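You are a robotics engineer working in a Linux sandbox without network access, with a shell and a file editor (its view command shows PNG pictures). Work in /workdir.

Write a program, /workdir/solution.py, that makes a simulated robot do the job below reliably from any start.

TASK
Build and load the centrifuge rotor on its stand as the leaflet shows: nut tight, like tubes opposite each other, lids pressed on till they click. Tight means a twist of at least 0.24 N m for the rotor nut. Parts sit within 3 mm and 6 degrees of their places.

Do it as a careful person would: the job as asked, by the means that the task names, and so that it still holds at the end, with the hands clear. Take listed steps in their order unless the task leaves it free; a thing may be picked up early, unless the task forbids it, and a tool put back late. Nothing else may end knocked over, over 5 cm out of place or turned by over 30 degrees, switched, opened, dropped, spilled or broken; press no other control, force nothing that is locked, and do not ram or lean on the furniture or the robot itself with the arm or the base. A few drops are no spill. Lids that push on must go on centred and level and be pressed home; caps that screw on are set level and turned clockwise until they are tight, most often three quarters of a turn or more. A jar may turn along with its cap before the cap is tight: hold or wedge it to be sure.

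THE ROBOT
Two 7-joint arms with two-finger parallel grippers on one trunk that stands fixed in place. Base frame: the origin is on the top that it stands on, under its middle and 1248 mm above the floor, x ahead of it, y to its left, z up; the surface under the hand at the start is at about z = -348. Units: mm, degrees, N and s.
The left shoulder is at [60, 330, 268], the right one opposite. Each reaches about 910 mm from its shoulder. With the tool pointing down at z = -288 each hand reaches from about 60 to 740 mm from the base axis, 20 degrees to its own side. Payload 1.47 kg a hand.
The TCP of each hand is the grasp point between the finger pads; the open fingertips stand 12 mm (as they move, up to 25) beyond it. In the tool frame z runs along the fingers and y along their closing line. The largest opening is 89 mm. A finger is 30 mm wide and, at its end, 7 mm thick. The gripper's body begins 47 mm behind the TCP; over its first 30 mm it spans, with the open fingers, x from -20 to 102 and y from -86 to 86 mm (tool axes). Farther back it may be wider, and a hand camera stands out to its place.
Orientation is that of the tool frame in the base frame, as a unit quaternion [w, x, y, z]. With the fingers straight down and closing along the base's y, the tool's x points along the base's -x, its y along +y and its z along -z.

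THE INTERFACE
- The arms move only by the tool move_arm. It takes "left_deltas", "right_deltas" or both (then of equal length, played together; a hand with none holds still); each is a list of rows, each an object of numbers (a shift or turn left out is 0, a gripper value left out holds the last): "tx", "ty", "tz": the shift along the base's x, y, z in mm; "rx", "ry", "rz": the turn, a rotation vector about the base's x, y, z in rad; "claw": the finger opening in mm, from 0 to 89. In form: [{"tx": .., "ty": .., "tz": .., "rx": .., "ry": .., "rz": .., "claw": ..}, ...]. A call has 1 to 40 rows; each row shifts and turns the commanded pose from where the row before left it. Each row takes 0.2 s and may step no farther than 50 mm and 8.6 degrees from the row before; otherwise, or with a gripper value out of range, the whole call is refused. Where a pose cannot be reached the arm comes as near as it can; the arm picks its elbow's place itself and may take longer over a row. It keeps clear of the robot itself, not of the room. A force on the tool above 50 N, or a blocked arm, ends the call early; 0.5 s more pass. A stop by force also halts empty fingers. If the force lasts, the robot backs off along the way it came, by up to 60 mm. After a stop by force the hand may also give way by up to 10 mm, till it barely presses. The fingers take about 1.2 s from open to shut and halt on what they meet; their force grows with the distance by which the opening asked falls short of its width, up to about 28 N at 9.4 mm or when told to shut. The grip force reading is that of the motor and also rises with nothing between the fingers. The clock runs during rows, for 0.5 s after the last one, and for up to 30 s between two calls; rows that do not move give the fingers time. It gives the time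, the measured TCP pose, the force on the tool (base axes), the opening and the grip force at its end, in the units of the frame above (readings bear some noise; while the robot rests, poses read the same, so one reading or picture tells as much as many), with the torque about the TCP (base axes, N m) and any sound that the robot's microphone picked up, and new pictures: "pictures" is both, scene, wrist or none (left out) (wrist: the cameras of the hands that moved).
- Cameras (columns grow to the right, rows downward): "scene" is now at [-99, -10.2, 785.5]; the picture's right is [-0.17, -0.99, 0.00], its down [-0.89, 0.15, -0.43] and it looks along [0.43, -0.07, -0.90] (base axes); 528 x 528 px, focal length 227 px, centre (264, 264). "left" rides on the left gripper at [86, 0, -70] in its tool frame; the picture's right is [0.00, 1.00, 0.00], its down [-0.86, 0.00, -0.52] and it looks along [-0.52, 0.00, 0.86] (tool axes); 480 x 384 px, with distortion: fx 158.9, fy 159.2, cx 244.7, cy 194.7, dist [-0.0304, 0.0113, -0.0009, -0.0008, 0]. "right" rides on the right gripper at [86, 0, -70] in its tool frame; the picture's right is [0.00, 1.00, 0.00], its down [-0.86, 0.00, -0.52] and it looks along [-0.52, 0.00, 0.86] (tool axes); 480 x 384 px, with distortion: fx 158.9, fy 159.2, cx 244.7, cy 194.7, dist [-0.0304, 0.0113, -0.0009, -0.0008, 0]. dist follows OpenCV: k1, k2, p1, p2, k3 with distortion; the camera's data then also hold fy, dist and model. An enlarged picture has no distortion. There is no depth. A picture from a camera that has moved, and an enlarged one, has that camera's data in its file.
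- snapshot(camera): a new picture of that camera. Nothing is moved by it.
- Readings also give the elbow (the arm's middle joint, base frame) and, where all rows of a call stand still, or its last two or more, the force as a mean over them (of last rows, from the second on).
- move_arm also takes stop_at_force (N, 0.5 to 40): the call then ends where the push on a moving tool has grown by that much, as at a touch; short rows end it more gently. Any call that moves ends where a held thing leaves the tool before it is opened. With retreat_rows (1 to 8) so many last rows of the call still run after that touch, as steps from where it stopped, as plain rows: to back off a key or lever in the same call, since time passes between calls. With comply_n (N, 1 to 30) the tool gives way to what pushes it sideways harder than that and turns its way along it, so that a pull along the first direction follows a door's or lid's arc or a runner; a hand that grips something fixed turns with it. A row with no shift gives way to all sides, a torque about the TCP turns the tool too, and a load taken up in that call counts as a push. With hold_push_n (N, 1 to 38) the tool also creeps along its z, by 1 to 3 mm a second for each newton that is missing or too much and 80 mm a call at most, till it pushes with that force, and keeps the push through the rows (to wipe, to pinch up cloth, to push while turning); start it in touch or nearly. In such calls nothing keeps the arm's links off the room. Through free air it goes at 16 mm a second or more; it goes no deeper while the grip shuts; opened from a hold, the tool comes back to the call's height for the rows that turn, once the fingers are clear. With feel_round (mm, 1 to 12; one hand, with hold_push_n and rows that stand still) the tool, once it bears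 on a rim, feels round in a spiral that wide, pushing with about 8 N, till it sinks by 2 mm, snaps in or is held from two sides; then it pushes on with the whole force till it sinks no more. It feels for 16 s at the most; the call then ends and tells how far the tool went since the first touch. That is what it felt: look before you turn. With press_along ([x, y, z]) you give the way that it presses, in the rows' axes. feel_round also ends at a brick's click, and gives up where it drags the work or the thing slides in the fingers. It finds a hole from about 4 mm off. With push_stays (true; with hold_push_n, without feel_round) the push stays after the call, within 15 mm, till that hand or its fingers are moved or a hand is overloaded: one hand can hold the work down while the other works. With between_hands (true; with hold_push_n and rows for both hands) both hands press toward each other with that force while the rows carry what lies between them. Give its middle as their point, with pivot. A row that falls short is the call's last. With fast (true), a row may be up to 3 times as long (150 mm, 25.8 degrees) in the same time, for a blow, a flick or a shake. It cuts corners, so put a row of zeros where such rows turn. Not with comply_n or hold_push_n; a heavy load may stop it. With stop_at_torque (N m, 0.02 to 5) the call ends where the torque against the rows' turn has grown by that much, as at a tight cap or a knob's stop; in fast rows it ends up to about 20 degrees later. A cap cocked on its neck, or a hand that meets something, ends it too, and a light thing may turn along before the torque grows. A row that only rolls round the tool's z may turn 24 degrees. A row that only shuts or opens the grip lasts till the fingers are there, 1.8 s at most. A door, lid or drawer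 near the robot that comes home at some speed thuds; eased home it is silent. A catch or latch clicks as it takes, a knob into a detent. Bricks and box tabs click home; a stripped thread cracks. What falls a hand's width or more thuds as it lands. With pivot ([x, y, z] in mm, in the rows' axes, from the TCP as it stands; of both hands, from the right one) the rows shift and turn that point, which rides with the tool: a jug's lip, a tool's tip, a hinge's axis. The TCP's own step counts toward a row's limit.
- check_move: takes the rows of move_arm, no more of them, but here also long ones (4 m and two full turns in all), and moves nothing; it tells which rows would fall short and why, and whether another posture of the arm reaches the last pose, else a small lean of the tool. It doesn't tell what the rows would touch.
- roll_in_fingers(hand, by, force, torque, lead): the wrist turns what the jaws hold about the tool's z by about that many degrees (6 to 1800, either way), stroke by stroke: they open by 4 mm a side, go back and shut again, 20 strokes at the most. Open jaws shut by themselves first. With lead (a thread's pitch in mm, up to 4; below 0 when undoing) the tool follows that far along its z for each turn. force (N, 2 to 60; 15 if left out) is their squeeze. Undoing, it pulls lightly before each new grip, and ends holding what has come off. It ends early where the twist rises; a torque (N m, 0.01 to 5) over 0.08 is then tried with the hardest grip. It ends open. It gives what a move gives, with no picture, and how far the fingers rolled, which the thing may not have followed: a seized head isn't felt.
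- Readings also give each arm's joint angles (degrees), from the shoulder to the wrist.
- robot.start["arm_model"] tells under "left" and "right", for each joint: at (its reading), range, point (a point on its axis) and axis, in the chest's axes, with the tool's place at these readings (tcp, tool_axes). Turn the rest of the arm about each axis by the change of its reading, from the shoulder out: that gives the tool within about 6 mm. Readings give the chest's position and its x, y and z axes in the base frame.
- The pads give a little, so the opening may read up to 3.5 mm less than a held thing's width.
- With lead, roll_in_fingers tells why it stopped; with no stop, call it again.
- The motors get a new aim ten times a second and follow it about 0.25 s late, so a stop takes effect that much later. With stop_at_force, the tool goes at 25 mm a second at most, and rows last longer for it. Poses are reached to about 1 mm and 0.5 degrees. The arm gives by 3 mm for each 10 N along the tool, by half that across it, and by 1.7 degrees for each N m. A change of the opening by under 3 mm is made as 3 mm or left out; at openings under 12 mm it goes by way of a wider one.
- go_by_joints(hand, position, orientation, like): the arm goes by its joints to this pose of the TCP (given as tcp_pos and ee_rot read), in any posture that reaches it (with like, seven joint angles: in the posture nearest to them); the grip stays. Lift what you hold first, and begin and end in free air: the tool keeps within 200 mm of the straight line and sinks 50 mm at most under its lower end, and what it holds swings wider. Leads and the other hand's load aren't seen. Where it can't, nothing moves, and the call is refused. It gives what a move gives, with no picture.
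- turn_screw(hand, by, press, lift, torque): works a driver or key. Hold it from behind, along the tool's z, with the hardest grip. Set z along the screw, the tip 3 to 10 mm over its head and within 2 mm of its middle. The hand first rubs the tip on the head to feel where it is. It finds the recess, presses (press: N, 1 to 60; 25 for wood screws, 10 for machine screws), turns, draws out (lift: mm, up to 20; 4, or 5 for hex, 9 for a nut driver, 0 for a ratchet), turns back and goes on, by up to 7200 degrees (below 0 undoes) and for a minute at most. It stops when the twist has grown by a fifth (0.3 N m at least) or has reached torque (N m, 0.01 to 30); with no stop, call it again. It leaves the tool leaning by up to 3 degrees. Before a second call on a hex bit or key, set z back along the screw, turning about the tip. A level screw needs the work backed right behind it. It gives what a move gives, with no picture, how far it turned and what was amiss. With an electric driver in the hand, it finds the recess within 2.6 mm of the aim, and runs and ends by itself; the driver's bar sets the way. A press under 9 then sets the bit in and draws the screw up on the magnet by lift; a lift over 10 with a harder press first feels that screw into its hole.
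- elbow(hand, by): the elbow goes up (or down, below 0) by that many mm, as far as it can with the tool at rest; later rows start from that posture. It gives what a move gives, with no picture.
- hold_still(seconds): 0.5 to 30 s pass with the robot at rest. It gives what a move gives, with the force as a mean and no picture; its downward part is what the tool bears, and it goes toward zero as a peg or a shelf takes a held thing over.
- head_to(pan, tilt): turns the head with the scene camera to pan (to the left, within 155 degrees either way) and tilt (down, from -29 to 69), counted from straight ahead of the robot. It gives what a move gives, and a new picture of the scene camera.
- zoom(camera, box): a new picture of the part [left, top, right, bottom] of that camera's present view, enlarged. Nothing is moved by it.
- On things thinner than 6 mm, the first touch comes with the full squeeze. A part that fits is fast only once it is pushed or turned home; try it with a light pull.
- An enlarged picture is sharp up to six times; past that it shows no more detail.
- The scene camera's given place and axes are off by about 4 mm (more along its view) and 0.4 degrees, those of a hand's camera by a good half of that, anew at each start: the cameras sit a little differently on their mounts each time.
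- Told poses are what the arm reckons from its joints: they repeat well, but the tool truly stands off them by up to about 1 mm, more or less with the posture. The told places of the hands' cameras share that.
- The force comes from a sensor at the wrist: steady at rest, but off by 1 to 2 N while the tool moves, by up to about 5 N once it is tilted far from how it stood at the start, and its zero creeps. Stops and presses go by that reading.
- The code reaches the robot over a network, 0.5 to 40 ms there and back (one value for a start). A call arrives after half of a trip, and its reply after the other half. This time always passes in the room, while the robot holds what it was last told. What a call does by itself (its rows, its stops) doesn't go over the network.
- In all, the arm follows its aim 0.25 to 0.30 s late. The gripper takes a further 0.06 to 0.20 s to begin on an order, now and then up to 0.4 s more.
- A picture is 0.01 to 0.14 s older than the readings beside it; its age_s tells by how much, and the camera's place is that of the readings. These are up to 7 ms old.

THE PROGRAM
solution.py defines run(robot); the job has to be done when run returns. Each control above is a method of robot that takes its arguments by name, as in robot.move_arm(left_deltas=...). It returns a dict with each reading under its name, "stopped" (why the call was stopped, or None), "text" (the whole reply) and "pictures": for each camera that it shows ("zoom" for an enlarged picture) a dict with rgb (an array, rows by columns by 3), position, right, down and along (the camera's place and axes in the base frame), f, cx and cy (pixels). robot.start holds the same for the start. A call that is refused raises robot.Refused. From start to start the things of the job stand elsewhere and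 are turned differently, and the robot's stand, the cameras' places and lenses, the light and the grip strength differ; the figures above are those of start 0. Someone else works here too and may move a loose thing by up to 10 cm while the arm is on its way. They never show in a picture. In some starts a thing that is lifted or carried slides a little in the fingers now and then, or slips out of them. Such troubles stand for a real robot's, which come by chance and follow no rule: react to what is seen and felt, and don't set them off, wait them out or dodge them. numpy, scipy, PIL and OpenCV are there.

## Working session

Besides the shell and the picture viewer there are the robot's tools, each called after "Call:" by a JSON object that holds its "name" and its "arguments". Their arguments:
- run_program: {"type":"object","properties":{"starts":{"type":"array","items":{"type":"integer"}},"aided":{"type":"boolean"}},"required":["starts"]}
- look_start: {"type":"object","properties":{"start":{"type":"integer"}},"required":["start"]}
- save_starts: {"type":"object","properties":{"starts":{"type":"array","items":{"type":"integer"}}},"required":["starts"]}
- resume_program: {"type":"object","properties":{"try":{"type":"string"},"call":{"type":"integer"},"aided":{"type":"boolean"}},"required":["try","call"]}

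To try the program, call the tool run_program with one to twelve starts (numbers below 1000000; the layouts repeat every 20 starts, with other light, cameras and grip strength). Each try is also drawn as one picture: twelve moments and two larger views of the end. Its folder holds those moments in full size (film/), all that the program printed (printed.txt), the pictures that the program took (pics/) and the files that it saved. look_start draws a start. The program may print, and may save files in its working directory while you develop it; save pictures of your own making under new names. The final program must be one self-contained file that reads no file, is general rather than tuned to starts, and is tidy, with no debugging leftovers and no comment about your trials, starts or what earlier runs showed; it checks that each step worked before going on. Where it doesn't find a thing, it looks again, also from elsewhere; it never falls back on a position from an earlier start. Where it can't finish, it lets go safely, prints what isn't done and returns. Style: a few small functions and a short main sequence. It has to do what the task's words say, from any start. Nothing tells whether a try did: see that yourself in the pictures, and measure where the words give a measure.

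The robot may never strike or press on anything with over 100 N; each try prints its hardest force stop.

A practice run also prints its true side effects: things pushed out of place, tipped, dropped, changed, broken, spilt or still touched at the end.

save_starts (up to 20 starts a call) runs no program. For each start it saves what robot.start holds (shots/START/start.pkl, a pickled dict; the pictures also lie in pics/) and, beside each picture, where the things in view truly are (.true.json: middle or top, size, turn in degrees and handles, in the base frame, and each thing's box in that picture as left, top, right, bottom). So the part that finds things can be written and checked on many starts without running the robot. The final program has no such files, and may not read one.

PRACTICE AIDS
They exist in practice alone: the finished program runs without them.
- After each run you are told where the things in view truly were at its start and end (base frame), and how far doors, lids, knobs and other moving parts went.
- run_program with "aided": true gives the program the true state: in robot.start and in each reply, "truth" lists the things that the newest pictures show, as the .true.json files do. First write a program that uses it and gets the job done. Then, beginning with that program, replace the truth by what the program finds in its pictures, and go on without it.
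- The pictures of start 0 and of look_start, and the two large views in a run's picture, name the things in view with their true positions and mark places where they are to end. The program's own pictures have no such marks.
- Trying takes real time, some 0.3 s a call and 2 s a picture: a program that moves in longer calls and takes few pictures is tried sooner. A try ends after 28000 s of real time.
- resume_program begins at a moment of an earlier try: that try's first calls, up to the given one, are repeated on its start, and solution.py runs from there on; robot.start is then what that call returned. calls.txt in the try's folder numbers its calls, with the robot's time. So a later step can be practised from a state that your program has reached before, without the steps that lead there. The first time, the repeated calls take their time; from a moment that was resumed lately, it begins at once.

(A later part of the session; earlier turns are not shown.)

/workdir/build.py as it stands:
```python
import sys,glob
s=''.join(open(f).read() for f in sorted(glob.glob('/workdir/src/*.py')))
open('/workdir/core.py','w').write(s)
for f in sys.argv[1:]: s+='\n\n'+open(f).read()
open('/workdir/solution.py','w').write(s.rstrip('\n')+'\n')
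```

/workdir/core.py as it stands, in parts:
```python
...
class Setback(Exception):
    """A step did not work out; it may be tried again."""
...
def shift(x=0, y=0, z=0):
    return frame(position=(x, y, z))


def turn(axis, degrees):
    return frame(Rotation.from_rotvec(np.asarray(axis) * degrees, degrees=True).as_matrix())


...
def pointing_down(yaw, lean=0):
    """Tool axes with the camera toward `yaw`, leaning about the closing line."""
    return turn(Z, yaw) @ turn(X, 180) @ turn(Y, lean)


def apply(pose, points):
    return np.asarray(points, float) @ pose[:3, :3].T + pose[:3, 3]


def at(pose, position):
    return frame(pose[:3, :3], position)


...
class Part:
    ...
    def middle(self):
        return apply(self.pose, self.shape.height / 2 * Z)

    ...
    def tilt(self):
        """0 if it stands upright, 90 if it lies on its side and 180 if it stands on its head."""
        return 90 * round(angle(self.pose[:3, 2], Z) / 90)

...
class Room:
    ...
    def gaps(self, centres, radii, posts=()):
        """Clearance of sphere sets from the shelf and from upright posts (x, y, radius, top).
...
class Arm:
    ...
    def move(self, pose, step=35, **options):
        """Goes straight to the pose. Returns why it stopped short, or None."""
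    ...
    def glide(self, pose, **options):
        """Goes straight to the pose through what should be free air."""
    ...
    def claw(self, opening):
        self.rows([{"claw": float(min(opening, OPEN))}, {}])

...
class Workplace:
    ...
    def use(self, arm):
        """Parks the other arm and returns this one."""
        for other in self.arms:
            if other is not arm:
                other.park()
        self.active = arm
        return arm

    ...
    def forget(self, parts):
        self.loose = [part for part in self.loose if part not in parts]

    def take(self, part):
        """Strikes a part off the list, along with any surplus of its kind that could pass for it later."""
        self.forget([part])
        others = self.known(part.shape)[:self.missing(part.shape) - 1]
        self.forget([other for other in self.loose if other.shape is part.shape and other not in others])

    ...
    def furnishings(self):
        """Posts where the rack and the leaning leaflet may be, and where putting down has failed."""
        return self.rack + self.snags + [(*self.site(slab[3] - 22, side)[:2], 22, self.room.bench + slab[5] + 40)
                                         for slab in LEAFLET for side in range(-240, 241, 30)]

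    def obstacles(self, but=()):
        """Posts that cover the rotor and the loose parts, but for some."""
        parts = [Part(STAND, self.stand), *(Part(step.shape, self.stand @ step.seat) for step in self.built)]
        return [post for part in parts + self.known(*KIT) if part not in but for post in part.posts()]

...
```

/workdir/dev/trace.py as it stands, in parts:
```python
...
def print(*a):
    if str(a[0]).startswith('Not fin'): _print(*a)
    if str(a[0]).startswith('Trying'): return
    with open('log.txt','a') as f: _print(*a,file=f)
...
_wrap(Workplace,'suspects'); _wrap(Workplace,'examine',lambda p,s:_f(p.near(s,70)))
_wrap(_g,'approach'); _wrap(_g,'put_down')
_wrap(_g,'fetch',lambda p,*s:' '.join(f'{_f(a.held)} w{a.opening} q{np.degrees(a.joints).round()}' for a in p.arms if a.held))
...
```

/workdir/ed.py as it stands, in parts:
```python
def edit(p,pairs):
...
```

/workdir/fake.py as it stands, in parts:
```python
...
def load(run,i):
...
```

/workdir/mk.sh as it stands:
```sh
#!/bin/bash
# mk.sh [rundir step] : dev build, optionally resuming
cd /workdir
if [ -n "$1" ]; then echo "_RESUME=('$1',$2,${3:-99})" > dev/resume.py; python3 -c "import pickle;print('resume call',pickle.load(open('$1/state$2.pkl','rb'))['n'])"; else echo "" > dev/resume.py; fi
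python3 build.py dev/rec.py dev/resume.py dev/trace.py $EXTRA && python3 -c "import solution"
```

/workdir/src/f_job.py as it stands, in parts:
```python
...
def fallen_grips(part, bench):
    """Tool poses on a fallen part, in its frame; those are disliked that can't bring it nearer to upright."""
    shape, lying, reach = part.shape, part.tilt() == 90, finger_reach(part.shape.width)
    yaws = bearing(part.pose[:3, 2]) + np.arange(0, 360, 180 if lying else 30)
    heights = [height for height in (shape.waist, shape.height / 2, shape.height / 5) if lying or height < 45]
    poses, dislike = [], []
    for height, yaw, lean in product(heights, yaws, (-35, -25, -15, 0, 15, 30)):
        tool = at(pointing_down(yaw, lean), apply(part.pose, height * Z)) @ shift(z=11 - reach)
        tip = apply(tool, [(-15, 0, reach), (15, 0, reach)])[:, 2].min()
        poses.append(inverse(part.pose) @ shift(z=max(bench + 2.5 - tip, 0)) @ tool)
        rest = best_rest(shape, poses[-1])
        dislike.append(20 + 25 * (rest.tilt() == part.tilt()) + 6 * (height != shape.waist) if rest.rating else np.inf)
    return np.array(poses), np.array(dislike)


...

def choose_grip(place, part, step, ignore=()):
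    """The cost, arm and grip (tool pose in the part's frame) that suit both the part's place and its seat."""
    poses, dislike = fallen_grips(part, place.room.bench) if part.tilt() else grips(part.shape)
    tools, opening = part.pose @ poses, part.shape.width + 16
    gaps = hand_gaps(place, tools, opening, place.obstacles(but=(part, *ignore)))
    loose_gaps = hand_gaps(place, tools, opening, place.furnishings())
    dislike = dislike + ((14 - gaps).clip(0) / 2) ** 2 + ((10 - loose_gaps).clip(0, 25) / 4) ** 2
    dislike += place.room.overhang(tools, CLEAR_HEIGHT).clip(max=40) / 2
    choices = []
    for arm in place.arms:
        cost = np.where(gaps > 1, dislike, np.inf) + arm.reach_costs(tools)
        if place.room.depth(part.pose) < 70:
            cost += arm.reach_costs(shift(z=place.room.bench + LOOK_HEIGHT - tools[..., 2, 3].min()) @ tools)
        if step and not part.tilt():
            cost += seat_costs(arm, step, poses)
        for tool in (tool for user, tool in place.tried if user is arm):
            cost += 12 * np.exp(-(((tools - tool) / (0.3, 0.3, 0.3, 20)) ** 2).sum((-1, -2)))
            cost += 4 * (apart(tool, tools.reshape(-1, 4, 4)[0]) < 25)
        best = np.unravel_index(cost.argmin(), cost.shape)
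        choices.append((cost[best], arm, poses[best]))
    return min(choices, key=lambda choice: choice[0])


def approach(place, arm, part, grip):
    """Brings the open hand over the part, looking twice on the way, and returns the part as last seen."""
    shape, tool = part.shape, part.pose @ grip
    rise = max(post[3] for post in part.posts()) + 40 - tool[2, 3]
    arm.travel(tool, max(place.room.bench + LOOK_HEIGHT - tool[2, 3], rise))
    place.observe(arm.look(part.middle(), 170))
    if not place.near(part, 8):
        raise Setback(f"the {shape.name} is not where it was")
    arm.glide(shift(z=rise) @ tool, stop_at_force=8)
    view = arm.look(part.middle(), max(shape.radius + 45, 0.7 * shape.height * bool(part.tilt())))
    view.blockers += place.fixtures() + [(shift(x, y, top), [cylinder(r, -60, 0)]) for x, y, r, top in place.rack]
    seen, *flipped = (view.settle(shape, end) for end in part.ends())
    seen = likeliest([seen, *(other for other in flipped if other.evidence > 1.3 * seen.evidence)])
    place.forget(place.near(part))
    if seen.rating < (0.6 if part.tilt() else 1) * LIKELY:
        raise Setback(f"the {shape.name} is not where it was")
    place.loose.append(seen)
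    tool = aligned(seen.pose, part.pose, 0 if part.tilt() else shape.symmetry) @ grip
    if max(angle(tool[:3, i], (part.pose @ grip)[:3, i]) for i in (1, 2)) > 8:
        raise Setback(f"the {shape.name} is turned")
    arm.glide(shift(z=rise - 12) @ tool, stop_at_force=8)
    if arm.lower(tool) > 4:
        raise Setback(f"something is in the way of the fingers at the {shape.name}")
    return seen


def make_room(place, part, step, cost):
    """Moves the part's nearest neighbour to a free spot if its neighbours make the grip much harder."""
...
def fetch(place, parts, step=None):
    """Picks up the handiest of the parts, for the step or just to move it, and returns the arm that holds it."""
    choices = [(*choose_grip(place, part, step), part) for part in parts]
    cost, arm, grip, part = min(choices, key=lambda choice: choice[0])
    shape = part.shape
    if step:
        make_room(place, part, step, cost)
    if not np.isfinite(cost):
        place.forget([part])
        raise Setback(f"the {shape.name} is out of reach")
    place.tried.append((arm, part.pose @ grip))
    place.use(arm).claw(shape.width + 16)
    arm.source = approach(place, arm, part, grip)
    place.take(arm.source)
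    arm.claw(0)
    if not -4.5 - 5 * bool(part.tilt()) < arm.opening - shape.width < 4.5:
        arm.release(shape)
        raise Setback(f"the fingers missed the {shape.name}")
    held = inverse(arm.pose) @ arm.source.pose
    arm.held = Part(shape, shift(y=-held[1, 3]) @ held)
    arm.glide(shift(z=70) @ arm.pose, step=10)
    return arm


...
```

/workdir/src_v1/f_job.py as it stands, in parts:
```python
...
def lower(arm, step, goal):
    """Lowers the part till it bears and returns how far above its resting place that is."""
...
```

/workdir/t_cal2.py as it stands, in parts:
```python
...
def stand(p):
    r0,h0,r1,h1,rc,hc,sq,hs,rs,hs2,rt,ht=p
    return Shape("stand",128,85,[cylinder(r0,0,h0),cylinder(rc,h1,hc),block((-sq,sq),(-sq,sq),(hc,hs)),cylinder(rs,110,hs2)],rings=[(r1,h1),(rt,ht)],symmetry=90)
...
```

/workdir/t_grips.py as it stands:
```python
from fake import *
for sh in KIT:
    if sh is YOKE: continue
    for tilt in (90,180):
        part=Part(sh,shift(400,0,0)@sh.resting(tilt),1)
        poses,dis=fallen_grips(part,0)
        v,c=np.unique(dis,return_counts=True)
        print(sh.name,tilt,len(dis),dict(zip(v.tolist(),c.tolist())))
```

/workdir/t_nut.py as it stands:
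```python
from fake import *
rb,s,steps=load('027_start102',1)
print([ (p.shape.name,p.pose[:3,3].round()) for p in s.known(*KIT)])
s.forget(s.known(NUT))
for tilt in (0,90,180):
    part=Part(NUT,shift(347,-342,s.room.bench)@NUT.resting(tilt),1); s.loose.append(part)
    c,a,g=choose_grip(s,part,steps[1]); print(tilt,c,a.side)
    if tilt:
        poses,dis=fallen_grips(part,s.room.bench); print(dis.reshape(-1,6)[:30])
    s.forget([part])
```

View /workdir/view/m.png

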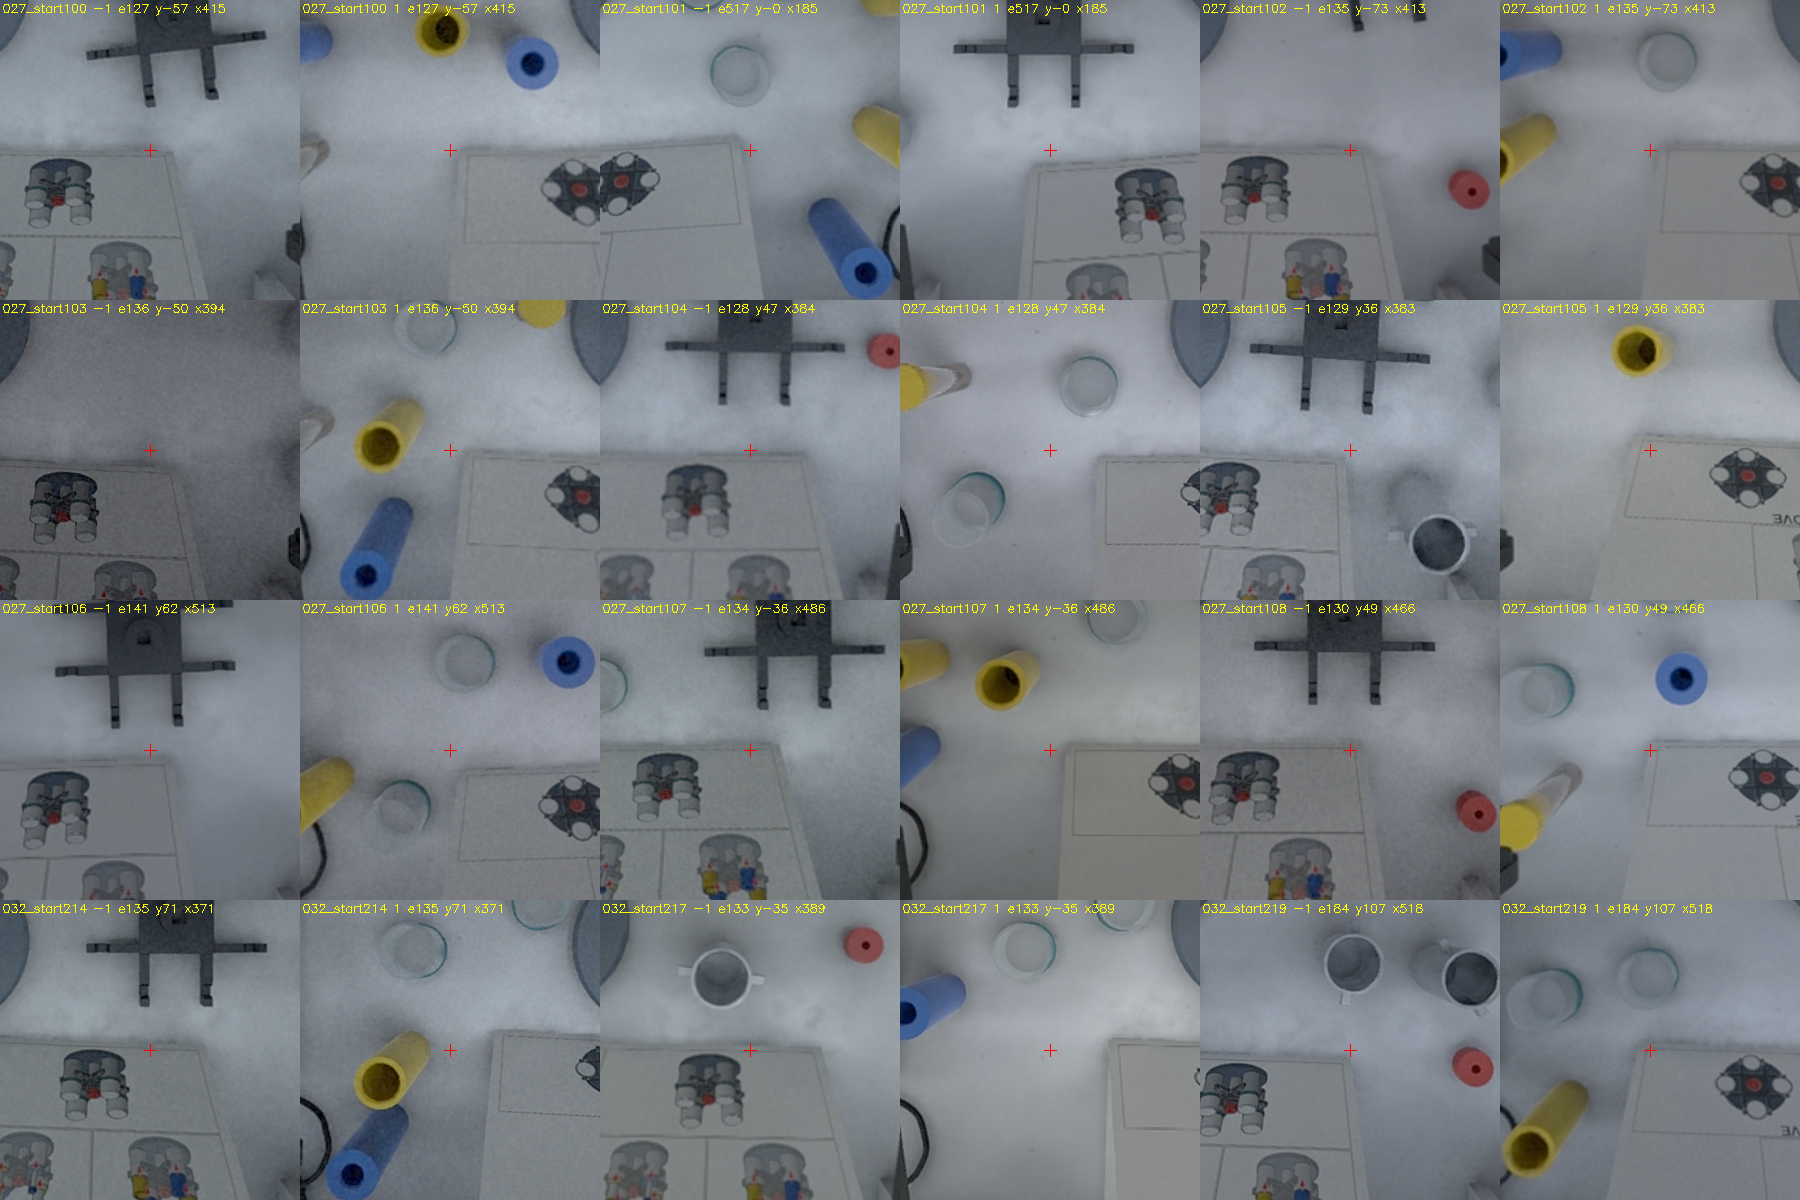

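```bash
cd /workdir; export OMP_NUM_THREADS=1 OPENBLAS_NUM_THREADS=1; cp -r src src_v4; cat ed.py; python3 - <<'E'
from ed import edit
edit('src/f_job.py',[
('''    poses, dislike = [], []
    for height, yaw, lean in product(heights, yaws, (-35, -25, -15, 0, 15, 30)):
        tool = at(pointing_down(yaw, lean), apply(part.pose, height * Z)) @ shift(z=11 - reach)
''','''    poses, dislike, off_axis = [], [], 0 if lying else max(22 - shape.radius, 0)
    for height, yaw, lean in product(heights, yaws, (-35, -25, -15, 0, 15, 30)):
        tool = at(pointing_down(yaw, lean), apply(part.pose, height * Z)) @ shift(off_axis, 0, 11 - reach)
'''),
('''    """Brings the open hand over the part, looking twice on the way, and returns the part as last seen."""
''','''    """Lowers the hand on the part, looking twice on the way. Returns the part as last seen and what way is left."""
'''),
('''    if arm.lower(tool) > 4:
        raise Setback(f"something is in the way of the fingers at the {shape.name}")
    return seen
''','''    return seen, arm.lower(tool)


def slide_out(place, arm, part):
    """With the fingertips pressed on a lying part, slides it to where there is more room."""
    ends = np.array([apply(at(turn(Z, yaw), part.middle()), 70 * X) for yaw in range(0, 360, 30)])
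    room = place.room.gaps(ends[:, None], 0, place.obstacles(but=[part]) + place.furnishings() + place.room.columns)
    liking = room.min(0).clip(max=70) - np.linalg.norm(ends - place.stand[:3, 3], axis=1) / 10
    way = shift(*(ends[liking.argmax()] - part.middle()))
    arm.move(way @ arm.pose, step=5, hold_push_n=8, press_along=[0, 0, -1])
    arm.glide(shift(z=45) @ arm.pose, step=10)
    part.pose = way @ part.pose
'''),
('''    place.tried.append((arm, part.pose @ grip))
    place.use(arm).claw(shape.width + 16)
    arm.source = approach(place, arm, part, grip)
''','''    tries = sum(np.linalg.norm(tool[:3, 3] - part.middle()) < 60 for _, tool in place.tried)
    wedged = part.tilt() == 90 and tries % 3 == 2
    place.tried.append((arm, part.pose @ grip))
    place.use(arm).claw(shape.width / 2 if wedged else shape.width + 16)
    arm.source, short = approach(place, arm, part, grip)
    if wedged and short < 2 * shape.radius:
        slide_out(place, arm, arm.source)
    if wedged or short > 4:
        raise Setback(f"the fingers didn't get round the {shape.name}")
'''),
])
E
sed -i "s/_wrap(_g,'approach'); _wrap(_g,'put_down')/_wrap(_g,'approach'); _wrap(_g,'put_down'); _wrap(_g,'slide_out')/" dev/trace.py
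python3 build.py; python3 t_grips.py; python3 t_nut.py | head -12 | cut -c1-200
```

```text
def edit(p,pairs):
    s=open(p).read()
    for a,b in pairs:
        if isinstance(a,tuple):
            i=s.index(a[0]); j=s.index(a[1],i) if a[1] else len(s); s=s[:i]+b+s[j:]
        else:
            assert s.count(a)==1,(p,a,s.count(a)); s=s.replace(a,b)
    open(p,'w').write(s)
nut 90 36 {20: 1, 45: 11, 51: 24}
nut 180 216 {20.0: 12, 26.0: 24, inf: 180}
bucket 90 36 {20: 2, 26: 4, 45: 10, 51: 20}
bucket 180 216 {20.0: 24, 26.0: 48, inf: 144}
slim adapter 90 36 {20: 4, 26: 4, 45: 8, 51: 20}
slim adapter 180 72 {26.0: 12, inf: 60}
wide adapter 90 36 {20: 4, 26: 4, 45: 8, 51: 20}
wide adapter 180 72 {26.0: 12, inf: 60}
slim tube 90 36 {20: 2, 45: 10, 51: 24}
slim tube 180 72 {26.0: 12, inf: 60}
wide tube 90 36 {20: 5, 26: 5, 45: 7, 51: 19}
wide tube 180 72 {26.0: 12, inf: 60}
lid 90 36 {20: 2, 26: 2, 45: 10, 51: 22}
lid 180 216 {20.0: 24, 26.0: 48, inf: 144}
[('nut', array([ 228., -391., -347.])), ('bucket', array([ 456., -497., -347.])), ('bucket', array([ 640., -428., -348.])), ('bucket', array([ 230., -487., -348.])), ('bucket', array([ 340., -498., -3
0 1.393131797350098 right
90 20.798865735713914 right
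[[20 45 45 45 45 45]
 [45 45 45 45 45 45]
 [51 51 51 51 51 51]
 [51 51 51 51 51 51]
 [51 51 51 51 51 51]
 [51 51 51 51 51 51]]
180 20.798185559055458 right
[[20. inf inf inf inf inf]
 [20. inf inf inf inf inf]
```

```bash
cd /workdir; export OMP_NUM_THREADS=1 OPENBLAS_NUM_THREADS=1; python3 - <<'E'
from ed import edit
edit('src/f_job.py',[
('''def choose_grip(place''','''def wedged(place, part):
    """Whether a lying part is to be slid clear, which is tried each time that two grips on it have failed."""
    tries = sum(np.linalg.norm(tool[:3, 3] - part.middle()) < 60 for _, tool in place.tried)
    return part.tilt() == 90 and tries % 3 == 2


def choose_grip(place'''),
('''    tools, opening = part.pose @ poses, part.shape.width + 16
''','''    tools, opening = part.pose @ poses, part.shape.width + 16
    if wedged(place, part):
        tools, opening = shift(z=part.shape.radius) @ tools, part.shape.width / 2
'''),
(('''    shape = part.shape
    if step:
        make_room''','''    place.take(arm.source)'''),'''    shape, sliding = part.shape, wedged(place, part)
    if step:
        make_room(place, part, step, cost)
    place.tried.append((arm, part.pose @ grip))
    if not np.isfinite(cost):
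        place.forget([part])
        raise Setback(f"the {shape.name} is out of reach")
    place.use(arm).claw(shape.width / 2 if sliding else shape.width + 16)
    arm.source, short = approach(place, arm, part, grip)
    if sliding and short < 2 * shape.radius:
        slide_out(place, arm, arm.source)
    if sliding or short > 4:
        raise Setback(f"the fingers didn't get round the {shape.name}")
'''),
])
E
./mk.sh; sed -n '/^def wedged/,/^def look_at_held/p' src/f_job.py; cat lg.py
```

```text
def wedged(place, part):
    """Whether a lying part is to be slid clear, which is tried each time that two grips on it have failed."""
    tries = sum(np.linalg.norm(tool[:3, 3] - part.middle()) < 60 for _, tool in place.tried)
    return part.tilt() == 90 and tries % 3 == 2


def choose_grip(place, part, step, ignore=()):
    """The cost, arm and grip (tool pose in the part's frame) that suit both the part's place and its seat."""
    poses, dislike = fallen_grips(part, place.room.bench) if part.tilt() else grips(part.shape)
    tools, opening = part.pose @ poses, part.shape.width + 16
    if wedged(place, part):
        tools, opening = shift(z=part.shape.radius) @ tools, part.shape.width / 2
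    gaps = hand_gaps(place, tools, opening, place.obstacles(but=(part, *ignore)))
    loose_gaps = hand_gaps(place, tools, opening, place.furnishings())
    dislike = dislike + ((14 - gaps).clip(0) / 2) ** 2 + ((10 - loose_gaps).clip(0, 25) / 4) ** 2
    dislike += place.room.overhang(tools, CLEAR_HEIGHT).clip(max=40) / 2
    choices = []
    for arm in place.arms:
        cost = np.where(gaps > 1, dislike, np.inf) + arm.reach_costs(tools)
        if place.room.depth(part.pose) < 70:
            cost += arm.reach_costs(shift(z=place.room.bench + LOOK_HEIGHT - tools[..., 2, 3].min()) @ tools)
        if step and not part.tilt():
            cost += seat_costs(arm, step, poses)
        for tool in (tool for user, tool in place.tried if user is arm):
            cost += 12 * np.exp(-(((tools - tool) / (0.3, 0.3, 0.3, 20)) ** 2).sum((-1, -2)))
            cost += 4 * (apart(tool, tools.reshape(-1, 4, 4)[0]) < 25)
        best = np.unravel_index(cost.argmin(), cost.shape)
        choices.append((cost[best], arm, poses[best]))
    return min(choices, key=lambda choice: choice[0])


def approach(place, arm, part, grip):
    """Lowers the hand on the part, looking twice on the way. Returns the part as last seen and what way is left."""
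    shape, tool = part.shape, part.pose @ grip
    rise = max(post[3] for post in part.posts()) + 40 - tool[2, 3]
    arm.travel(tool, max(place.room.bench + LOOK_HEIGHT - tool[2, 3], rise))
    place.observe(arm.look(part.middle(), 170))
    if not place.near(part, 8):
        raise Setback(f"the {shape.name} is not where it was")
    arm.glide(shift(z=rise) @ tool, stop_at_force=8)
    view = arm.look(part.middle(), max(shape.radius + 45, 0.7 * shape.height * bool(part.tilt())))
    view.blockers += place.fixtures() + [(shift(x, y, top), [cylinder(r, -60, 0)]) for x, y, r, top in place.rack]
    seen, *flipped = (view.settle(shape, end) for end in part.ends())
    seen = likeliest([seen, *(other for other in flipped if other.evidence > 1.3 * seen.evidence)])
    place.forget(place.near(part))
    if seen.rating < (0.6 if part.tilt() else 1) * LIKELY:
        raise Setback(f"the {shape.name} is not where it was")
    place.loose.append(seen)
    tool = aligned(seen.pose, part.pose, 0 if part.tilt() else shape.symmetry) @ grip
    if max(angle(tool[:3, i], (part.pose @ grip)[:3, i]) for i in (1, 2)) > 8:
        raise Setback(f"the {shape.name} is turned")
    arm.glide(shift(z=rise - 12) @ tool, stop_at_force=8)
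    return seen, arm.lower(tool)


def slide_out(place, arm, part):
    """With the fingertips pressed on a lying part, slides it to where there is more room."""
    ends = np.array([apply(at(turn(Z, yaw), part.middle()), 70 * X) for yaw in range(0, 360, 30)])
    room = place.room.gaps(ends[:, None], 0, place.obstacles(but=[part]) + place.furnishings() + place.room.columns)
    liking = room.min(0).clip(max=70) - np.linalg.norm(ends - place.stand[:3, 3], axis=1) / 10
    way = shift(*(ends[liking.argmax()] - part.middle()))
    arm.move(way @ arm.pose, step=5, hold_push_n=8, press_along=[0, 0, -1])
    arm.glide(shift(z=45) @ arm.pose, step=10)
    part.pose = way @ part.pose


def make_room(place, part, step, cost):
    """Moves the part's nearest neighbour to a free spot if its neighbours make the grip much harder."""
    neighbours = [other for other in place.near(part, 150)
                  if other in place.known(*KIT) and other is not part and other.shape is not SLIM_TUBE]
    if cost > 25 and neighbours and choose_grip(place, part, step, neighbours)[0] < cost - 25:
        nearest = min(neighbours, key=lambda other: np.linalg.norm(other.middle() - part.middle()))
        set_down(place, fetch(place, [nearest]))
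        raise Setback(f"there was no room round the {part.shape.name}")


def fetch(place, parts, step=None):
    """Picks up the handiest of the parts, for the step or just to move it, and returns the arm that holds it."""
    choices = [(*choose_grip(place, part, step), part) for part in parts]
    cost, arm, grip, part = min(choices, key=lambda choice: choice[0])
    shape, sliding = part.shape, wedged(place, part)
    if step:
        make_room(place, part, step, cost)
    place.tried.append((arm, part.pose @ grip))
    if not np.isfinite(cost):
        place.forget([part])
        raise Setback(f"the {shape.name} is out of reach")
    place.use(arm).claw(shape.width / 2 if sliding else shape.width + 16)
    arm.source, short = approach(place, arm, part, grip)
    if sliding and short < 2 * shape.radius:
        slide_out(place, arm, arm.source)
    if sliding or short > 4:
        raise Setback(f"the fingers didn't get round the {shape.name}")
    place.take(arm.source)
    arm.claw(0)
    if not -4.5 - 5 * bool(part.tilt()) < arm.opening - shape.width < 4.5:
        arm.release(shape)
        raise Setback(f"the fingers missed the {shape.name}")
    held = inverse(arm.pose) @ arm.source.pose
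    arm.held = Part(shape, shift(y=-held[1, 3]) @ held)
    arm.glide(shift(z=70) @ arm.pose, step=10)
    return arm


def look_at_held(arm):
"""lg.py rundir [from [to]] : compact log (poses as x,y,z/tilt@bearing)"""
import sys,re,numpy as np
from scipy.spatial.transform import Rotation as R
def short(m):
    v=[float(x) for x in m.group(1).split()]
    if len(v)!=6: return m.group(0)
    M=R.from_rotvec(v[3:],degrees=True).as_matrix(); t=np.degrees(np.arccos(np.clip(M[2,2],-1,1)))
    return '%.0f,%.0f,%.0f'%tuple(v[:3])+('' if t<2 else '/%.0f'%t+('' if t>178 else '@%.0f'%np.degrees(np.arctan2(M[1,2],M[0,2]))))
lo,hi=(list(map(int,sys.argv[2:4]))+[0,99999][len(sys.argv[2:4]):])
n=0
for l in open('runs/'+sys.argv[1]+'/log.txt'):
    m=re.match(r'#(\d+)',l)
    if m: n=int(m.group(1))
    if not lo<=n<=hi or 'refused go_by' in l or l.startswith('   <') or re.match(r'#\d+ (find_stand|refind|survey|fetch)',l): continue
    l=re.sub(r'\[([-\d\. ]+)\]',short,l.rstrip())
    l=re.sub(r'<[a-z ]+ (?=-?\d)','<',l).replace('( ','(').replace(' ())',')').replace('-> None','').replace('  ',' ')
    print(l[:170])
```

Call:
{"name": "run_program", "arguments": {"starts": [302,308], "aided": true}}

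```text
start 302: the program ran to its end; ended at 1528 s after 973 calls; force stops 0; side effects: none; picture: runs/034_start302/film.png
truly, at the start (base frame, mm): rotor stand middle [412.0, -74.0, -284.0], turned -1.0 degrees; rotor yoke middle [471.0, -303.0, -334.0], turned 99.0 degrees; rotor bucket middle [340.0, -499.0, -304.0], turned 87.0 degrees; wide bore adapter middle [440.0, 75.0, -300.0], turned 160.0 degrees; rotor bucket middle [641.0, -429.0, -304.0], turned 61.0 degrees; slim bore adapter middle [364.0, 238.0, -300.0], turned 91.0 degrees; slim culture tube middle [364.0, 344.0, -283.0], turned 84.0 degrees; rotor bucket middle [456.0, -498.0, -304.0], turned -67.0 degrees; wide bore adapter middle [281.0, 244.0, -300.0], turned 32.0 degrees; wide culture tube middle [364.0, 432.0, -290.0], turned -96.0 degrees; slim bore adapter middle [485.0, 171.0, -300.0], turned -66.0 degrees; slim culture tube middle [253.0, 356.0, -283.0], turned 84.0 degrees; bucket lid middle [521.0, 81.0, -321.0], turned -34.0 degrees; bucket lid middle [585.0, 398.0, -321.0], turned 170.0 degrees; bucket lid middle [637.0, 166.0, -321.0], turned -40.0 degrees; bucket lid middle [354.0, 112.0, -321.0], turned 95.0 degrees
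truly, at the end (base frame, mm): rotor stand middle [412.0, -74.0, -284.0], turned -1.0 degrees; rotor yoke middle [412.0, -74.0, -250.0], turned 179.0 degrees; rotor bucket middle [413.0, -3.0, -274.0], turned 89.0 degrees; wide bore adapter middle [341.0, -73.0, -266.0], turned 159.0 degrees; wide culture tube middle [484.0, -78.0, -252.0], turned -168.0 degrees; rotor bucket middle [411.0, -146.0, -274.0], turned 89.0 degrees; slim bore adapter middle [413.0, -2.0, -266.0], turned 58.0 degrees; slim culture tube middle [413.0, -2.0, -250.0], turned 42.0 degrees; rotor bucket middle [484.0, -77.0, -274.0], turned 179.0 degrees; wide bore adapter middle [484.0, -78.0, -266.0], turned -16.0 degrees; wide culture tube middle [342.0, -73.0, -251.0], turned -167.0 degrees; rotor bucket middle [341.0, -73.0, -274.0], turned 179.0 degrees; slim bore adapter middle [411.0, -147.0, -266.0], turned -81.0 degrees; slim culture tube middle [411.0, -146.0, -250.0], turned -68.0 degrees; rotor nut middle [412.0, -74.0, -226.0], turned 12.0 degrees; bucket lid middle [413.0, -3.0, -209.0], turned -35.0 degrees
calls 973 real 2037 cpu 215

start 308: the program ran to its end; ended at 1480 s after 940 calls; force stops 0; side effects: none; picture: runs/034_start308/film.png
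truly, at the start (base frame, mm): rotor stand middle [467.0, 49.0, -284.0], turned -3.0 degrees; rotor yoke middle [392.0, -148.0, -334.0], turned 90.0 degrees; rotor bucket middle [505.0, -293.0, -304.0], turned 88.0 degrees; wide bore adapter middle [424.0, 378.0, -300.0], turned -179.0 degrees; wide culture tube middle [417.0, 320.0, -290.0], turned -99.0 degrees; rotor bucket middle [259.0, -444.0, -304.0], turned -125.0 degrees; slim bore adapter middle [515.0, 278.0, -300.0], turned 86.0 degrees; slim culture tube middle [371.0, 464.0, -283.0], turned 89.0 degrees; rotor bucket middle [415.0, -328.0, -304.0], turned -27.0 degrees; wide bore adapter middle [356.0, 542.0, -300.0], turned -140.0 degrees; wide culture tube middle [231.0, 335.0, -290.0], turned -99.0 degrees; rotor bucket middle [315.0, -330.0, -304.0], turned 171.0 degrees; slim bore adapter middle [336.0, 217.0, -300.0], turned 166.0 degrees; slim culture tube middle [259.0, 466.0, -283.0], turned 89.0 degrees; rotor nut middle [202.0, -275.0, -338.0], turned -149.0 degrees; bucket lid middle [421.0, 233.0, -321.0], turned -3.0 degrees
truly, at the end (base frame, mm): rotor stand middle [467.0, 49.0, -284.0], turned -3.0 degrees; rotor yoke middle [466.0, 49.0, -250.0], turned 87.0 degrees; rotor bucket middle [471.0, 120.0, -274.0], turned 87.0 degrees; wide bore adapter middle [396.0, 54.0, -266.0], turned 88.0 degrees; wide culture tube middle [396.0, 54.0, -252.0], turned -148.0 degrees; rotor bucket middle [538.0, 44.0, -274.0], turned 177.0 degrees; slim bore adapter middle [464.0, -23.0, -266.0], turned 54.0 degrees; slim culture tube middle [471.0, 122.0, -250.0], turned 44.0 degrees; rotor bucket middle [464.0, -23.0, -274.0], turned -93.0 degrees; wide bore adapter middle [539.0, 44.0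, -266.0], turned 58.0 degrees; wide culture tube middle [539.0, 44.0, -252.0], turned -117.0 degrees; rotor bucket middle [395.0, 54.0, -274.0], turned -3.0 degrees; slim bore adapter middle [471.0, 121.0, -266.0], turned 151.0 degrees; slim culture tube middle [464.0, -23.0, -250.0], turned -48.0 degrees; rotor nut middle [467.0, 49.0, -226.0], turned -94.0 degrees; bucket lid middle [464.0, -23.0, -209.0], turned -35.0 degrees
calls 939 real 1972 cpu 158
```

```bash
cd /workdir; cat chk.py; python3 chk.py 034; python3 lg.py 034_start302 185 340; echo; grep -n '!!\|== step' runs/034_start308/log.txt | cut -c1-150
```

```text
"""chk.py NNN : per start: snaps, nut stop, setbacks, last lid truths"""
import sys,glob,re,pickle,os
for d in sorted(glob.glob(f'runs/{sys.argv[1]}_*')):
    t=open(d+'/log.txt').read()
    sb=[re.sub(r'\[.*','',l.replace('!! ','').replace('the ',''))[:60] for l in t.split('\n') if '!!' in l]
    lids={}
    with open(d+'/rec.pkl','rb') as f:
        while True:
            try: r=pickle.load(f)
            except EOFError: break
            for x in r['truth'] or []:
                if x['name']=='bucket lid' and (abs(x['centre'][2]+209)<8 or abs(x['centre'][2]-139)<8): lids[tuple(round(c/30) for c in x['centre'][:2])]=(x['centre'][2],x['tilt'])
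    print(d[5:],'snaps',t.count('snap'),'tight',t.count('rose to the torque'),'thud',t.count('thud'),'refused',t.count('refused'),'lids',list(lids.values()),sb)
034_start302 snaps 4 tight 1 thud 2 refused 0 lids [(-209.0, 0), (-209.0, 0), (-209.0, 0)] ['#149 yoke slipped out of fingers', '#313 bucket slipped out of fingers', '#413 bucket slipped out of fingers']
034_start308 snaps 4 tight 1 thud 1 refused 1 lids [(-209.0, 0)] ['#329 bucket is turned', '#342 bucket is turned', '#524 wide adapter slipped out of fingers']
#193 look_at_held (right) <-1,2,20/180 r0.53>
#194 measure (right [stand] (5 5 0.70)) -> <413,-76,-348 r0.70> nominal 412,-75,-348
#198 lower_into_seat (right [yoke] 413,-76,-264) -> short -0.5
#202 measure (right [yoke] (4 4 6)) -> <412,-76,-265 r0.61> nominal 413,-76,-264
== step 1 nut at call 202
#217 approach (right <228,-394,-348 r0.79> 0,0,28/180) -> (<228,-394,-348 r0.79> 0.57)
#230 look_at_held (right) <-2,1,29/180 r0.85>
#231 measure (right [stand] (5 5 0.70)) -> <413,-75,-348 r0.79> nominal 412,-75,-348
#235 lower_into_seat (right [nut] 413,-75,-236) -> short 0.3
#239 measure (right [nut] (4 4 13.50)) -> <413,-75,-228 r0.79> nominal 413,-75,-236
#247 reach_for ([nut]) -> right
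#248  roll_in_fingers: fingers rolled: 1080.0 | strokes: 7
#249  roll_in_fingers: fingers rolled: 920.0 | strokes: 6
#250  roll_in_fingers: fingers rolled: 132.0 | strokes: 3 | stopped: the twist at the wrist rose to the torque asked for
#252 tighten ([nut]) 
#254 measure (right [nut] (4 4 6)) -> <412,-76,-235 r0.68> nominal 413,-75,-236
== step 2 bucket at call 254
#265 suspects ( bucket) -> (<195,-143,-348 r0.34> <303,-128,-324/90@90 r0.30> <251,-188,-348 r0.28> <234,-191,-260/180 r0.27>)
#278 examine (<195,-143,-348 r0.34>) ()
#292 examine (<303,-128,-324/90@90 r0.30>) (<315,-31,-334/87@-88 r0.53>)
#308 approach (right <456,-500,-348 r0.75> 0,0,97/180) -> (<456,-500,-348 r0.67> -0.11)
#313  go_by_joints: heard: thud | stopped (right hand): the held thing left the tool; the commanded pose is now the measured one
#313 !! the bucket slipped out of the fingers
#318 suspects ( bucket) -> (<417,-360,-324/90@-180 r0.52> <232,-187,-260/180 r0.46> <271,-508,-348 r0.30> <286,-29,-260/180 r0.27>)
#330 examine (<417,-360,-324/90@-180 r0.52>) (<425,-348,-325/89@-178 r0.51>)

25:== step 0 yoke at call 132
33:== step 1 nut at call 167
46:== step 2 bucket at call 221
53:== step 3 bucket at call 252
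60:== step 4 bucket at call 285
67:== step 5 bucket at call 316
68:#329 !! the bucket is turned
69:#342 !! the bucket is turned
77:== step 6 slim adapter at call 378
84:== step 7 slim adapter at call 407
91:== step 8 wide adapter at call 441
103:#524 !! the wide adapter slipped out of the fingers
112:== step 9 wide adapter at call 572
127:== step 10 slim tube at call 670
134:== step 11 slim tube at call 702
141:== step 12 wide tube at call 731
148:== step 13 wide tube at call 761
155:== step 14 lid at call 794
162:== step 15 lid at call 828
169:== step 16 lid at call 861
176:== step 17 lid at call 897
```

```bash
cd /workdir; python3 lg.py 034_start302 130 192; python3 lg.py 034_start302 330 520 | grep -v 'look_at_held\|measure'; sed -n 168,186p runs/033_start302/calls.txt | tr '\n' ';'; echo; sed -n 455,520p runs/033_start308/calls.txt | tr '\n' ';'
```

```text
== step 0 yoke at call 133
#147 approach (right <471,-304,-349 r0.70> 0,0,20/180) -> (<471,-304,-348 r0.57> -0.49)
#149  move_arm: stopped in row 7 (right hand): the held thing left the tool; the commanded pose is now the measured one
#149 !! the yoke slipped out of the fingers
#157 suspects ( yoke) -> (<470,-306,-348 r0.75>)
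#170 examine (<470,-306,-348 r0.75>) (<469,-305,-350 r0.61>)
#183 approach (right <469,-305,-350 r0.61> 0,0,20/180) -> (<470,-305,-349 r0.58> 0.18)
#330 examine (<417,-360,-324/90@-180 r0.52>) (<425,-348,-325/89@-178 r0.51>)
#343 approach (right <339,-501,-348 r0.66> 0,0,97/180) -> (<340,-501,-348 r0.71> 0.04)
#359 lower_into_seat (right [bucket] 414,-5,-318) -> short 0.1
== step 3 bucket at call 363
#376 approach (right <640,-431,-348 r0.63> 0,0,97/180) -> (<641,-431,-348 r0.68> -0.65)
#390 lower_into_seat (right [bucket] 411,-147,-319) -> short 0.5
== step 4 bucket at call 394
#409 approach (right <230,-489,-348 r0.74> 0,0,97/180) -> (<230,-489,-348 r0.62> 0.42)
#413 !! the bucket slipped out of the fingers
#419 suspects ( bucket) -> (<470,-659,-324/90@80 r0.47> <439,-269,-348 r0.13>)
#435 examine (<470,-659,-324/90@80 r0.47>) (<461,-656,-325/90@82 r0.72>)
#448 approach (right <461,-656,-325/90@82 r0.72> -10,-3,37/115@14) -> (<462,-655,-324/91@82 r0.57> -0.61)
#465 put_down (right 529,-411,-348 ) 
#481 approach (right <529,-411,-348 r1.00> 0,0,97/180) -> (<528,-410,-348 r0.66> 0.33)
#495 lower_into_seat (right [bucket] 341,-74,-319) -> short 0.4
== step 5 bucket at call 499
#513 approach (right <425,-348,-325/89@-178 r0.51> -9,5,37/116@-32) -> (<425,-348,-324/90@-179 r0.41> -0.25)
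168 221.5 s move_arm;169 222.4 s go_by_joints;170 223.4 s go_by_joints;171 224.4 s go_by_joints;172 226.1 s go_by_joints;173 227.8 s go_by_joints;174 229.5 s go_by_joints;175 231.2 s go_by_joints;176 232.4 s go_by_joints;177 233.1 s move_arm;178 233.2 s zoom;179 239.2 s move_arm;180 239.2 s zoom;181 240.3 s move_arm;182 241.8 s move_arm;183 243.4 s move_arm;184 245.7 s move_arm;185 246.8 s go_by_joints;186 247.9 s go_by_joints;
455 796.5 s move_arm;456 798.7 s move_arm;457 800.4 s go_by_joints;458 801.6 s go_by_joints;459 802.8 s go_by_joints;460 804.4 s go_by_joints;461 805.7 s go_by_joints;462 807.5 s go_by_joints;463 809.0 s go_by_joints;464 810.6 s go_by_joints;465 811.9 s go_by_joints;466 813.0 s go_by_joints;467 814.7 s go_by_joints;468 816.6 s go_by_joints;469 818.4 s go_by_joints;470 819.2 s move_arm;471 821.3 s go_by_joints;472 823.3 s go_by_joints;473 824.1 s go_by_joints;474 824.9 s move_arm;475 827.1 s move_arm;476 827.1 s zoom;477 833.0 s go_by_joints;478 834.8 s go_by_joints;479 836.5 s go_by_joints;480 837.8 s go_by_joints;481 839.3 s go_by_joints;482 840.0 s move_arm;483 840.1 s zoom;484 841.5 s go_by_joints;485 842.8 s go_by_joints;486 844.1 s go_by_joints;487 845.4 s go_by_joints;488 846.6 s go_by_joints;489 847.6 s go_by_joints;490 848.7 s go_by_joints;491 849.5 s move_arm;492 849.5 s zoom;493 852.9 s move_arm;494 854.0 s go_by_joints;495 855.0 s go_by_joints;496 856.3 s go_by_joints;497 857.5 s go_by_joints;498 858.5 s go_by_joints;499 859.5 s go_by_joints;500 860.6 s go_by_joints;501 861.4 s move_arm;502 861.4 s zoom;503 863.2 s move_arm;504 864.5 s move_arm;505 865.5 s go_by_joints;506 866.7 s go_by_joints;507 867.8 s go_by_joints;508 868.8 s go_by_joints;509 869.8 s go_by_joints;510 870.9 s go_by_joints;511 871.9 s go_by_joints;512 872.7 s move_arm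;513 872.7 s zoom;514 874.9 s move_arm;515 876.1 s move_arm;516 877.3 s go_by_joints;517 878.3 s go_by_joints;518 879.4 s go_by_joints;519 881.1 s go_by_joints;520 882.9 s go_by_joints;
```

```bash
cd /workdir; export OMP_NUM_THREADS=1 OPENBLAS_NUM_THREADS=1; python3 - <<'E'
import pickle,os,numpy as np
from core import *
os.makedirs('runs/x308',exist_ok=True); os.makedirs('runs/x302',exist_ok=True)
d=pickle.load(open('runs/034_start308/state7.pkl','rb'))
for a in (90,-90):
    if np.linalg.norm((d['stand']@turn(Z,a)@d['seats'][6])[:2,3]-[538,44])<10:
        d['seats']=[None if s is None else turn(Z,a)@s for s in d['seats']]; print('turned',a); break
d['loose']=[l for l in d['loose'] if l[0]!='slim adapter']; print([(d['stand']@s)[:3,3].round() for s in d['seats'] if s is not None])
pickle.dump(d,open('runs/x308/state7.pkl','wb'))
d=pickle.load(open('runs/034_start302/state1.pkl','rb')); d['loose']=[l for l in d['loose'] if l[0]!='nut']; pickle.dump(d,open('runs/x302/state1.pkl','wb'))
print([(n,p[:2,3].round(),round(r,2)) for n,p,r in d['loose'] if n=='bucket'])
E
grep -n '<bucket' runs/034_start302/log.txt | head -8 | cut -c1-200; ./mk.sh runs/x302 1 2
```

```text
turned -90
[array([ 468.,   49., -265.]), array([ 467.,   48., -237.]), array([ 539.,   45., -319.]), array([ 396.,   52., -319.]), array([ 472.,  121., -320.]), array([ 463.,  -23., -320.]), array([ 540.,   45., -315.])]
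[('bucket', array([ 456., -500.]), np.float64(0.75)), ('bucket', array([ 640., -431.]), np.float64(0.63)), ('bucket', array([ 230., -489.]), np.float64(0.6))]
7:   <bucket [ 456.15 -499.55 -347.61    0.      0.    -67.56] r0.75>
8:   <bucket [ 640.25 -430.65 -347.71    0.      0.     61.43] r0.63>
9:   <bucket [ 230.12 -489.22 -347.88    0.      0.    -49.82] r0.60>
50:#265 suspects (  bucket) -> (<bucket [ 194.92 -143.27 -347.74    0.      0.      0.  ] r0.34> <bucket [ 302.88 -128.34 -323.74  -69.28   69.28   69.28] r0.30> <bucket [ 251.17 -188.27 -347.74    0.
51:#278 examine ( <bucket [ 194.92 -143.27 -347.74    0.      0.      0.  ] r0.34>) -> None ()
52:#292 examine ( <bucket [ 302.88 -128.34 -323.74  -69.28   69.28   69.28] r0.30>) -> None (<bucket [ 314.89  -30.87 -334.2    82.39  -34.52   39.24] r0.53>)
53:#308 approach ( right <bucket [ 456.15 -499.55 -347.61    0.      0.    -67.56] r0.75> [  0.     0.    96.91 127.28 127.28   0.  ]) -> (<bucket [ 456.43 -499.9  -348.      0.      0.    -66.97] r0.
54:#310 fetch ( (<bucket [ 456.15 -499.55 -347.61    0.      0.    -67.56] r0.75> <bucket [ 230.   -489.31 -347.94    0.      0.    -49.74] r0.74> <bucket [ 640.25 -430.65 -347.71    0.      0.     61
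resume call 202
```

Call:
{"name": "resume_program", "arguments": {"try": "033_start302", "call": 194, "aided": true}}

```text
start 302: the program ran to its end; ended at 752 s after 235 calls; force stops 0; side effects: none; picture: runs/035_start302/film.png
truly, at the start (base frame, mm): rotor stand middle [412.0, -74.0, -284.0], turned -1.0 degrees; rotor yoke middle [471.0, -303.0, -334.0], turned 99.0 degrees; rotor bucket middle [340.0, -499.0, -304.0], turned 87.0 degrees; wide bore adapter middle [440.0, 75.0, -300.0], turned 160.0 degrees; rotor bucket middle [641.0, -429.0, -304.0], turned 61.0 degrees; slim bore adapter middle [364.0, 238.0, -300.0], turned 91.0 degrees; slim culture tube middle [364.0, 344.0, -283.0], turned 84.0 degrees; rotor bucket middle [456.0, -498.0, -304.0], turned -67.0 degrees; wide bore adapter middle [281.0, 244.0, -300.0], turned 32.0 degrees; wide culture tube middle [364.0, 432.0, -290.0], turned -96.0 degrees; slim bore adapter middle [485.0, 171.0, -300.0], turned -66.0 degrees; slim culture tube middle [253.0, 356.0, -283.0], turned 84.0 degrees; bucket lid middle [521.0, 81.0, -321.0], turned -34.0 degrees; bucket lid middle [585.0, 398.0, -321.0], turned 170.0 degrees; bucket lid middle [637.0, 166.0, -321.0], turned -40.0 degrees; bucket lid middle [354.0, 112.0, -321.0], turned 95.0 degrees
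truly, at the end (base frame, mm): rotor stand middle [412.0, -74.0, -284.0], turned -1.0 degrees; rotor yoke middle [413.0, -74.0, -250.0], turned 89.0 degrees; rotor bucket middle [340.0, -500.0, -304.0], turned 87.0 degrees; wide bore adapter middle [440.0, 75.0, -300.0], turned 160.0 degrees; rotor bucket middle [641.0, -429.0, -304.0], turned 61.0 degrees; slim bore adapter middle [364.0, 238.0, -300.0], turned 91.0 degrees; slim culture tube middle [364.0, 344.0, -283.0], turned 84.0 degrees; rotor bucket middle [456.0, -498.0, -304.0], turned -67.0 degrees; wide bore adapter middle [281.0, 244.0, -300.0], turned 32.0 degrees; wide culture tube middle [364.0, 432.0, -290.0], turned -96.0 degrees; rotor bucket middle [230.0, -488.0, -304.0], turned 131.0 degrees; slim bore adapter middle [485.0, 171.0, -300.0], turned -66.0 degrees; slim culture tube middle [253.0, 356.0, -283.0], turned 84.0 degrees; rotor nut middle [412.0, -74.0, -226.0], turned -69.0 degrees; bucket lid middle [521.0, 81.0, -321.0], turned -34.0 degrees; bucket lid middle [585.0, 398.0, -321.0], turned 170.0 degrees
calls 437 real 640 cpu 40
```

```bash
cd /workdir; python3 lg.py 035_start302; ./mk.sh runs/x308 7 8
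```

```text
== step 1 nut at call 203
#207 suspects ( nut) -> (<347,-347,-328/180 r0.70> <349,-340,-348 r0.70> <338,-337,-331/90@-20 r0.43>)
#220 examine (<347,-347,-328/180 r0.70>) (<348,-344,-328/180 r0.69>)
#233 approach (right <348,-344,-328/180 r0.69> -10,-6,-11/35@30) -> (<348,-343,-328/180 r0.74> -0.39)
#245 look_at_held (right) <-4,-1,17/35@1 r0.84>
#249 put_down (right 436,-357,-331/90@-120 ) 
#263 !! the right hand was stopped: stopped in row 4 (right hand): the force on the tool changed by as much as was asked; the commanded pose now lies on the row's line, a
#273 !! the right hand was stopped: stopped in row 4 (right hand): the force on the tool changed by as much as was asked; the commanded pose now lies on the row's line, a
#283 !! the right hand was stopped: stopped in row 4 (right hand): the force on the tool changed by as much as was asked; the commanded pose now lies on the row's line, a
#297 approach (right <436,-357,-331/90@-120 r1.00> -12,-7,15/65@31) -> (<438,-359,-331/90@-121 r0.62> 0.11)
#307 look_at_held (right) <19,0,7/65@-180 r0.60>
#311 put_down (right 535,-316,-331/90@-90 ) 
#328 approach (right <535,-316,-331/90@-90 r1.00> -12,-7,29/125@31) -> (<536,-317,-331/90@-90 r0.76> -0.43)
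#341 look_at_held (right) <-16,-1,29/126@-0 r0.66>
#345 put_down (right 456,-356,-348 ) 
#361 approach (right <456,-356,-348 r1.00> 0,0,28/180) -> (<457,-356,-348 r0.75> -0.15)
#365  go_by_joints: heard: thud | stopped (right hand): the held thing left the tool; the commanded pose is now the measured one
#365 !! the nut slipped out of the fingers
#371 suspects ( nut) -> (<463,-359,-328/180 r0.87> <464,-359,-348 r0.87> <455,-365,-331/90@40 r0.38>)
#384 examine (<463,-359,-328/180 r0.87>) (<463,-359,-348 r0.81>)
#396 approach (right <463,-359,-348 r0.81> 0,0,28/180) -> (<463,-358,-348 r0.75> 0.42)
#407 look_at_held (right) <-1,2,28/180 r0.78>
#408 measure (right [stand] (5 5 0.70)) -> <413,-76,-348 r0.83> nominal 412,-75,-348
#412 lower_into_seat (right [nut] 413,-76,-236) -> short 0.1
#416 measure (right [nut] (4 4 13.50)) -> <413,-75,-228 r0.83> nominal 413,-76,-236
#424 reach_for ([nut]) -> right
#425  roll_in_fingers: fingers rolled: 1080.0 | strokes: 7
#426  roll_in_fingers: fingers rolled: 920.0 | strokes: 6
#427  roll_in_fingers: fingers rolled: 132.0 | strokes: 3 | stopped: the twist at the wrist rose to the torque asked for
#429 tighten ([nut]) 
#431 measure (right [nut] (4 4 6)) -> <412,-76,-235 r0.68> nominal 413,-75,-236
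resume call 407
```

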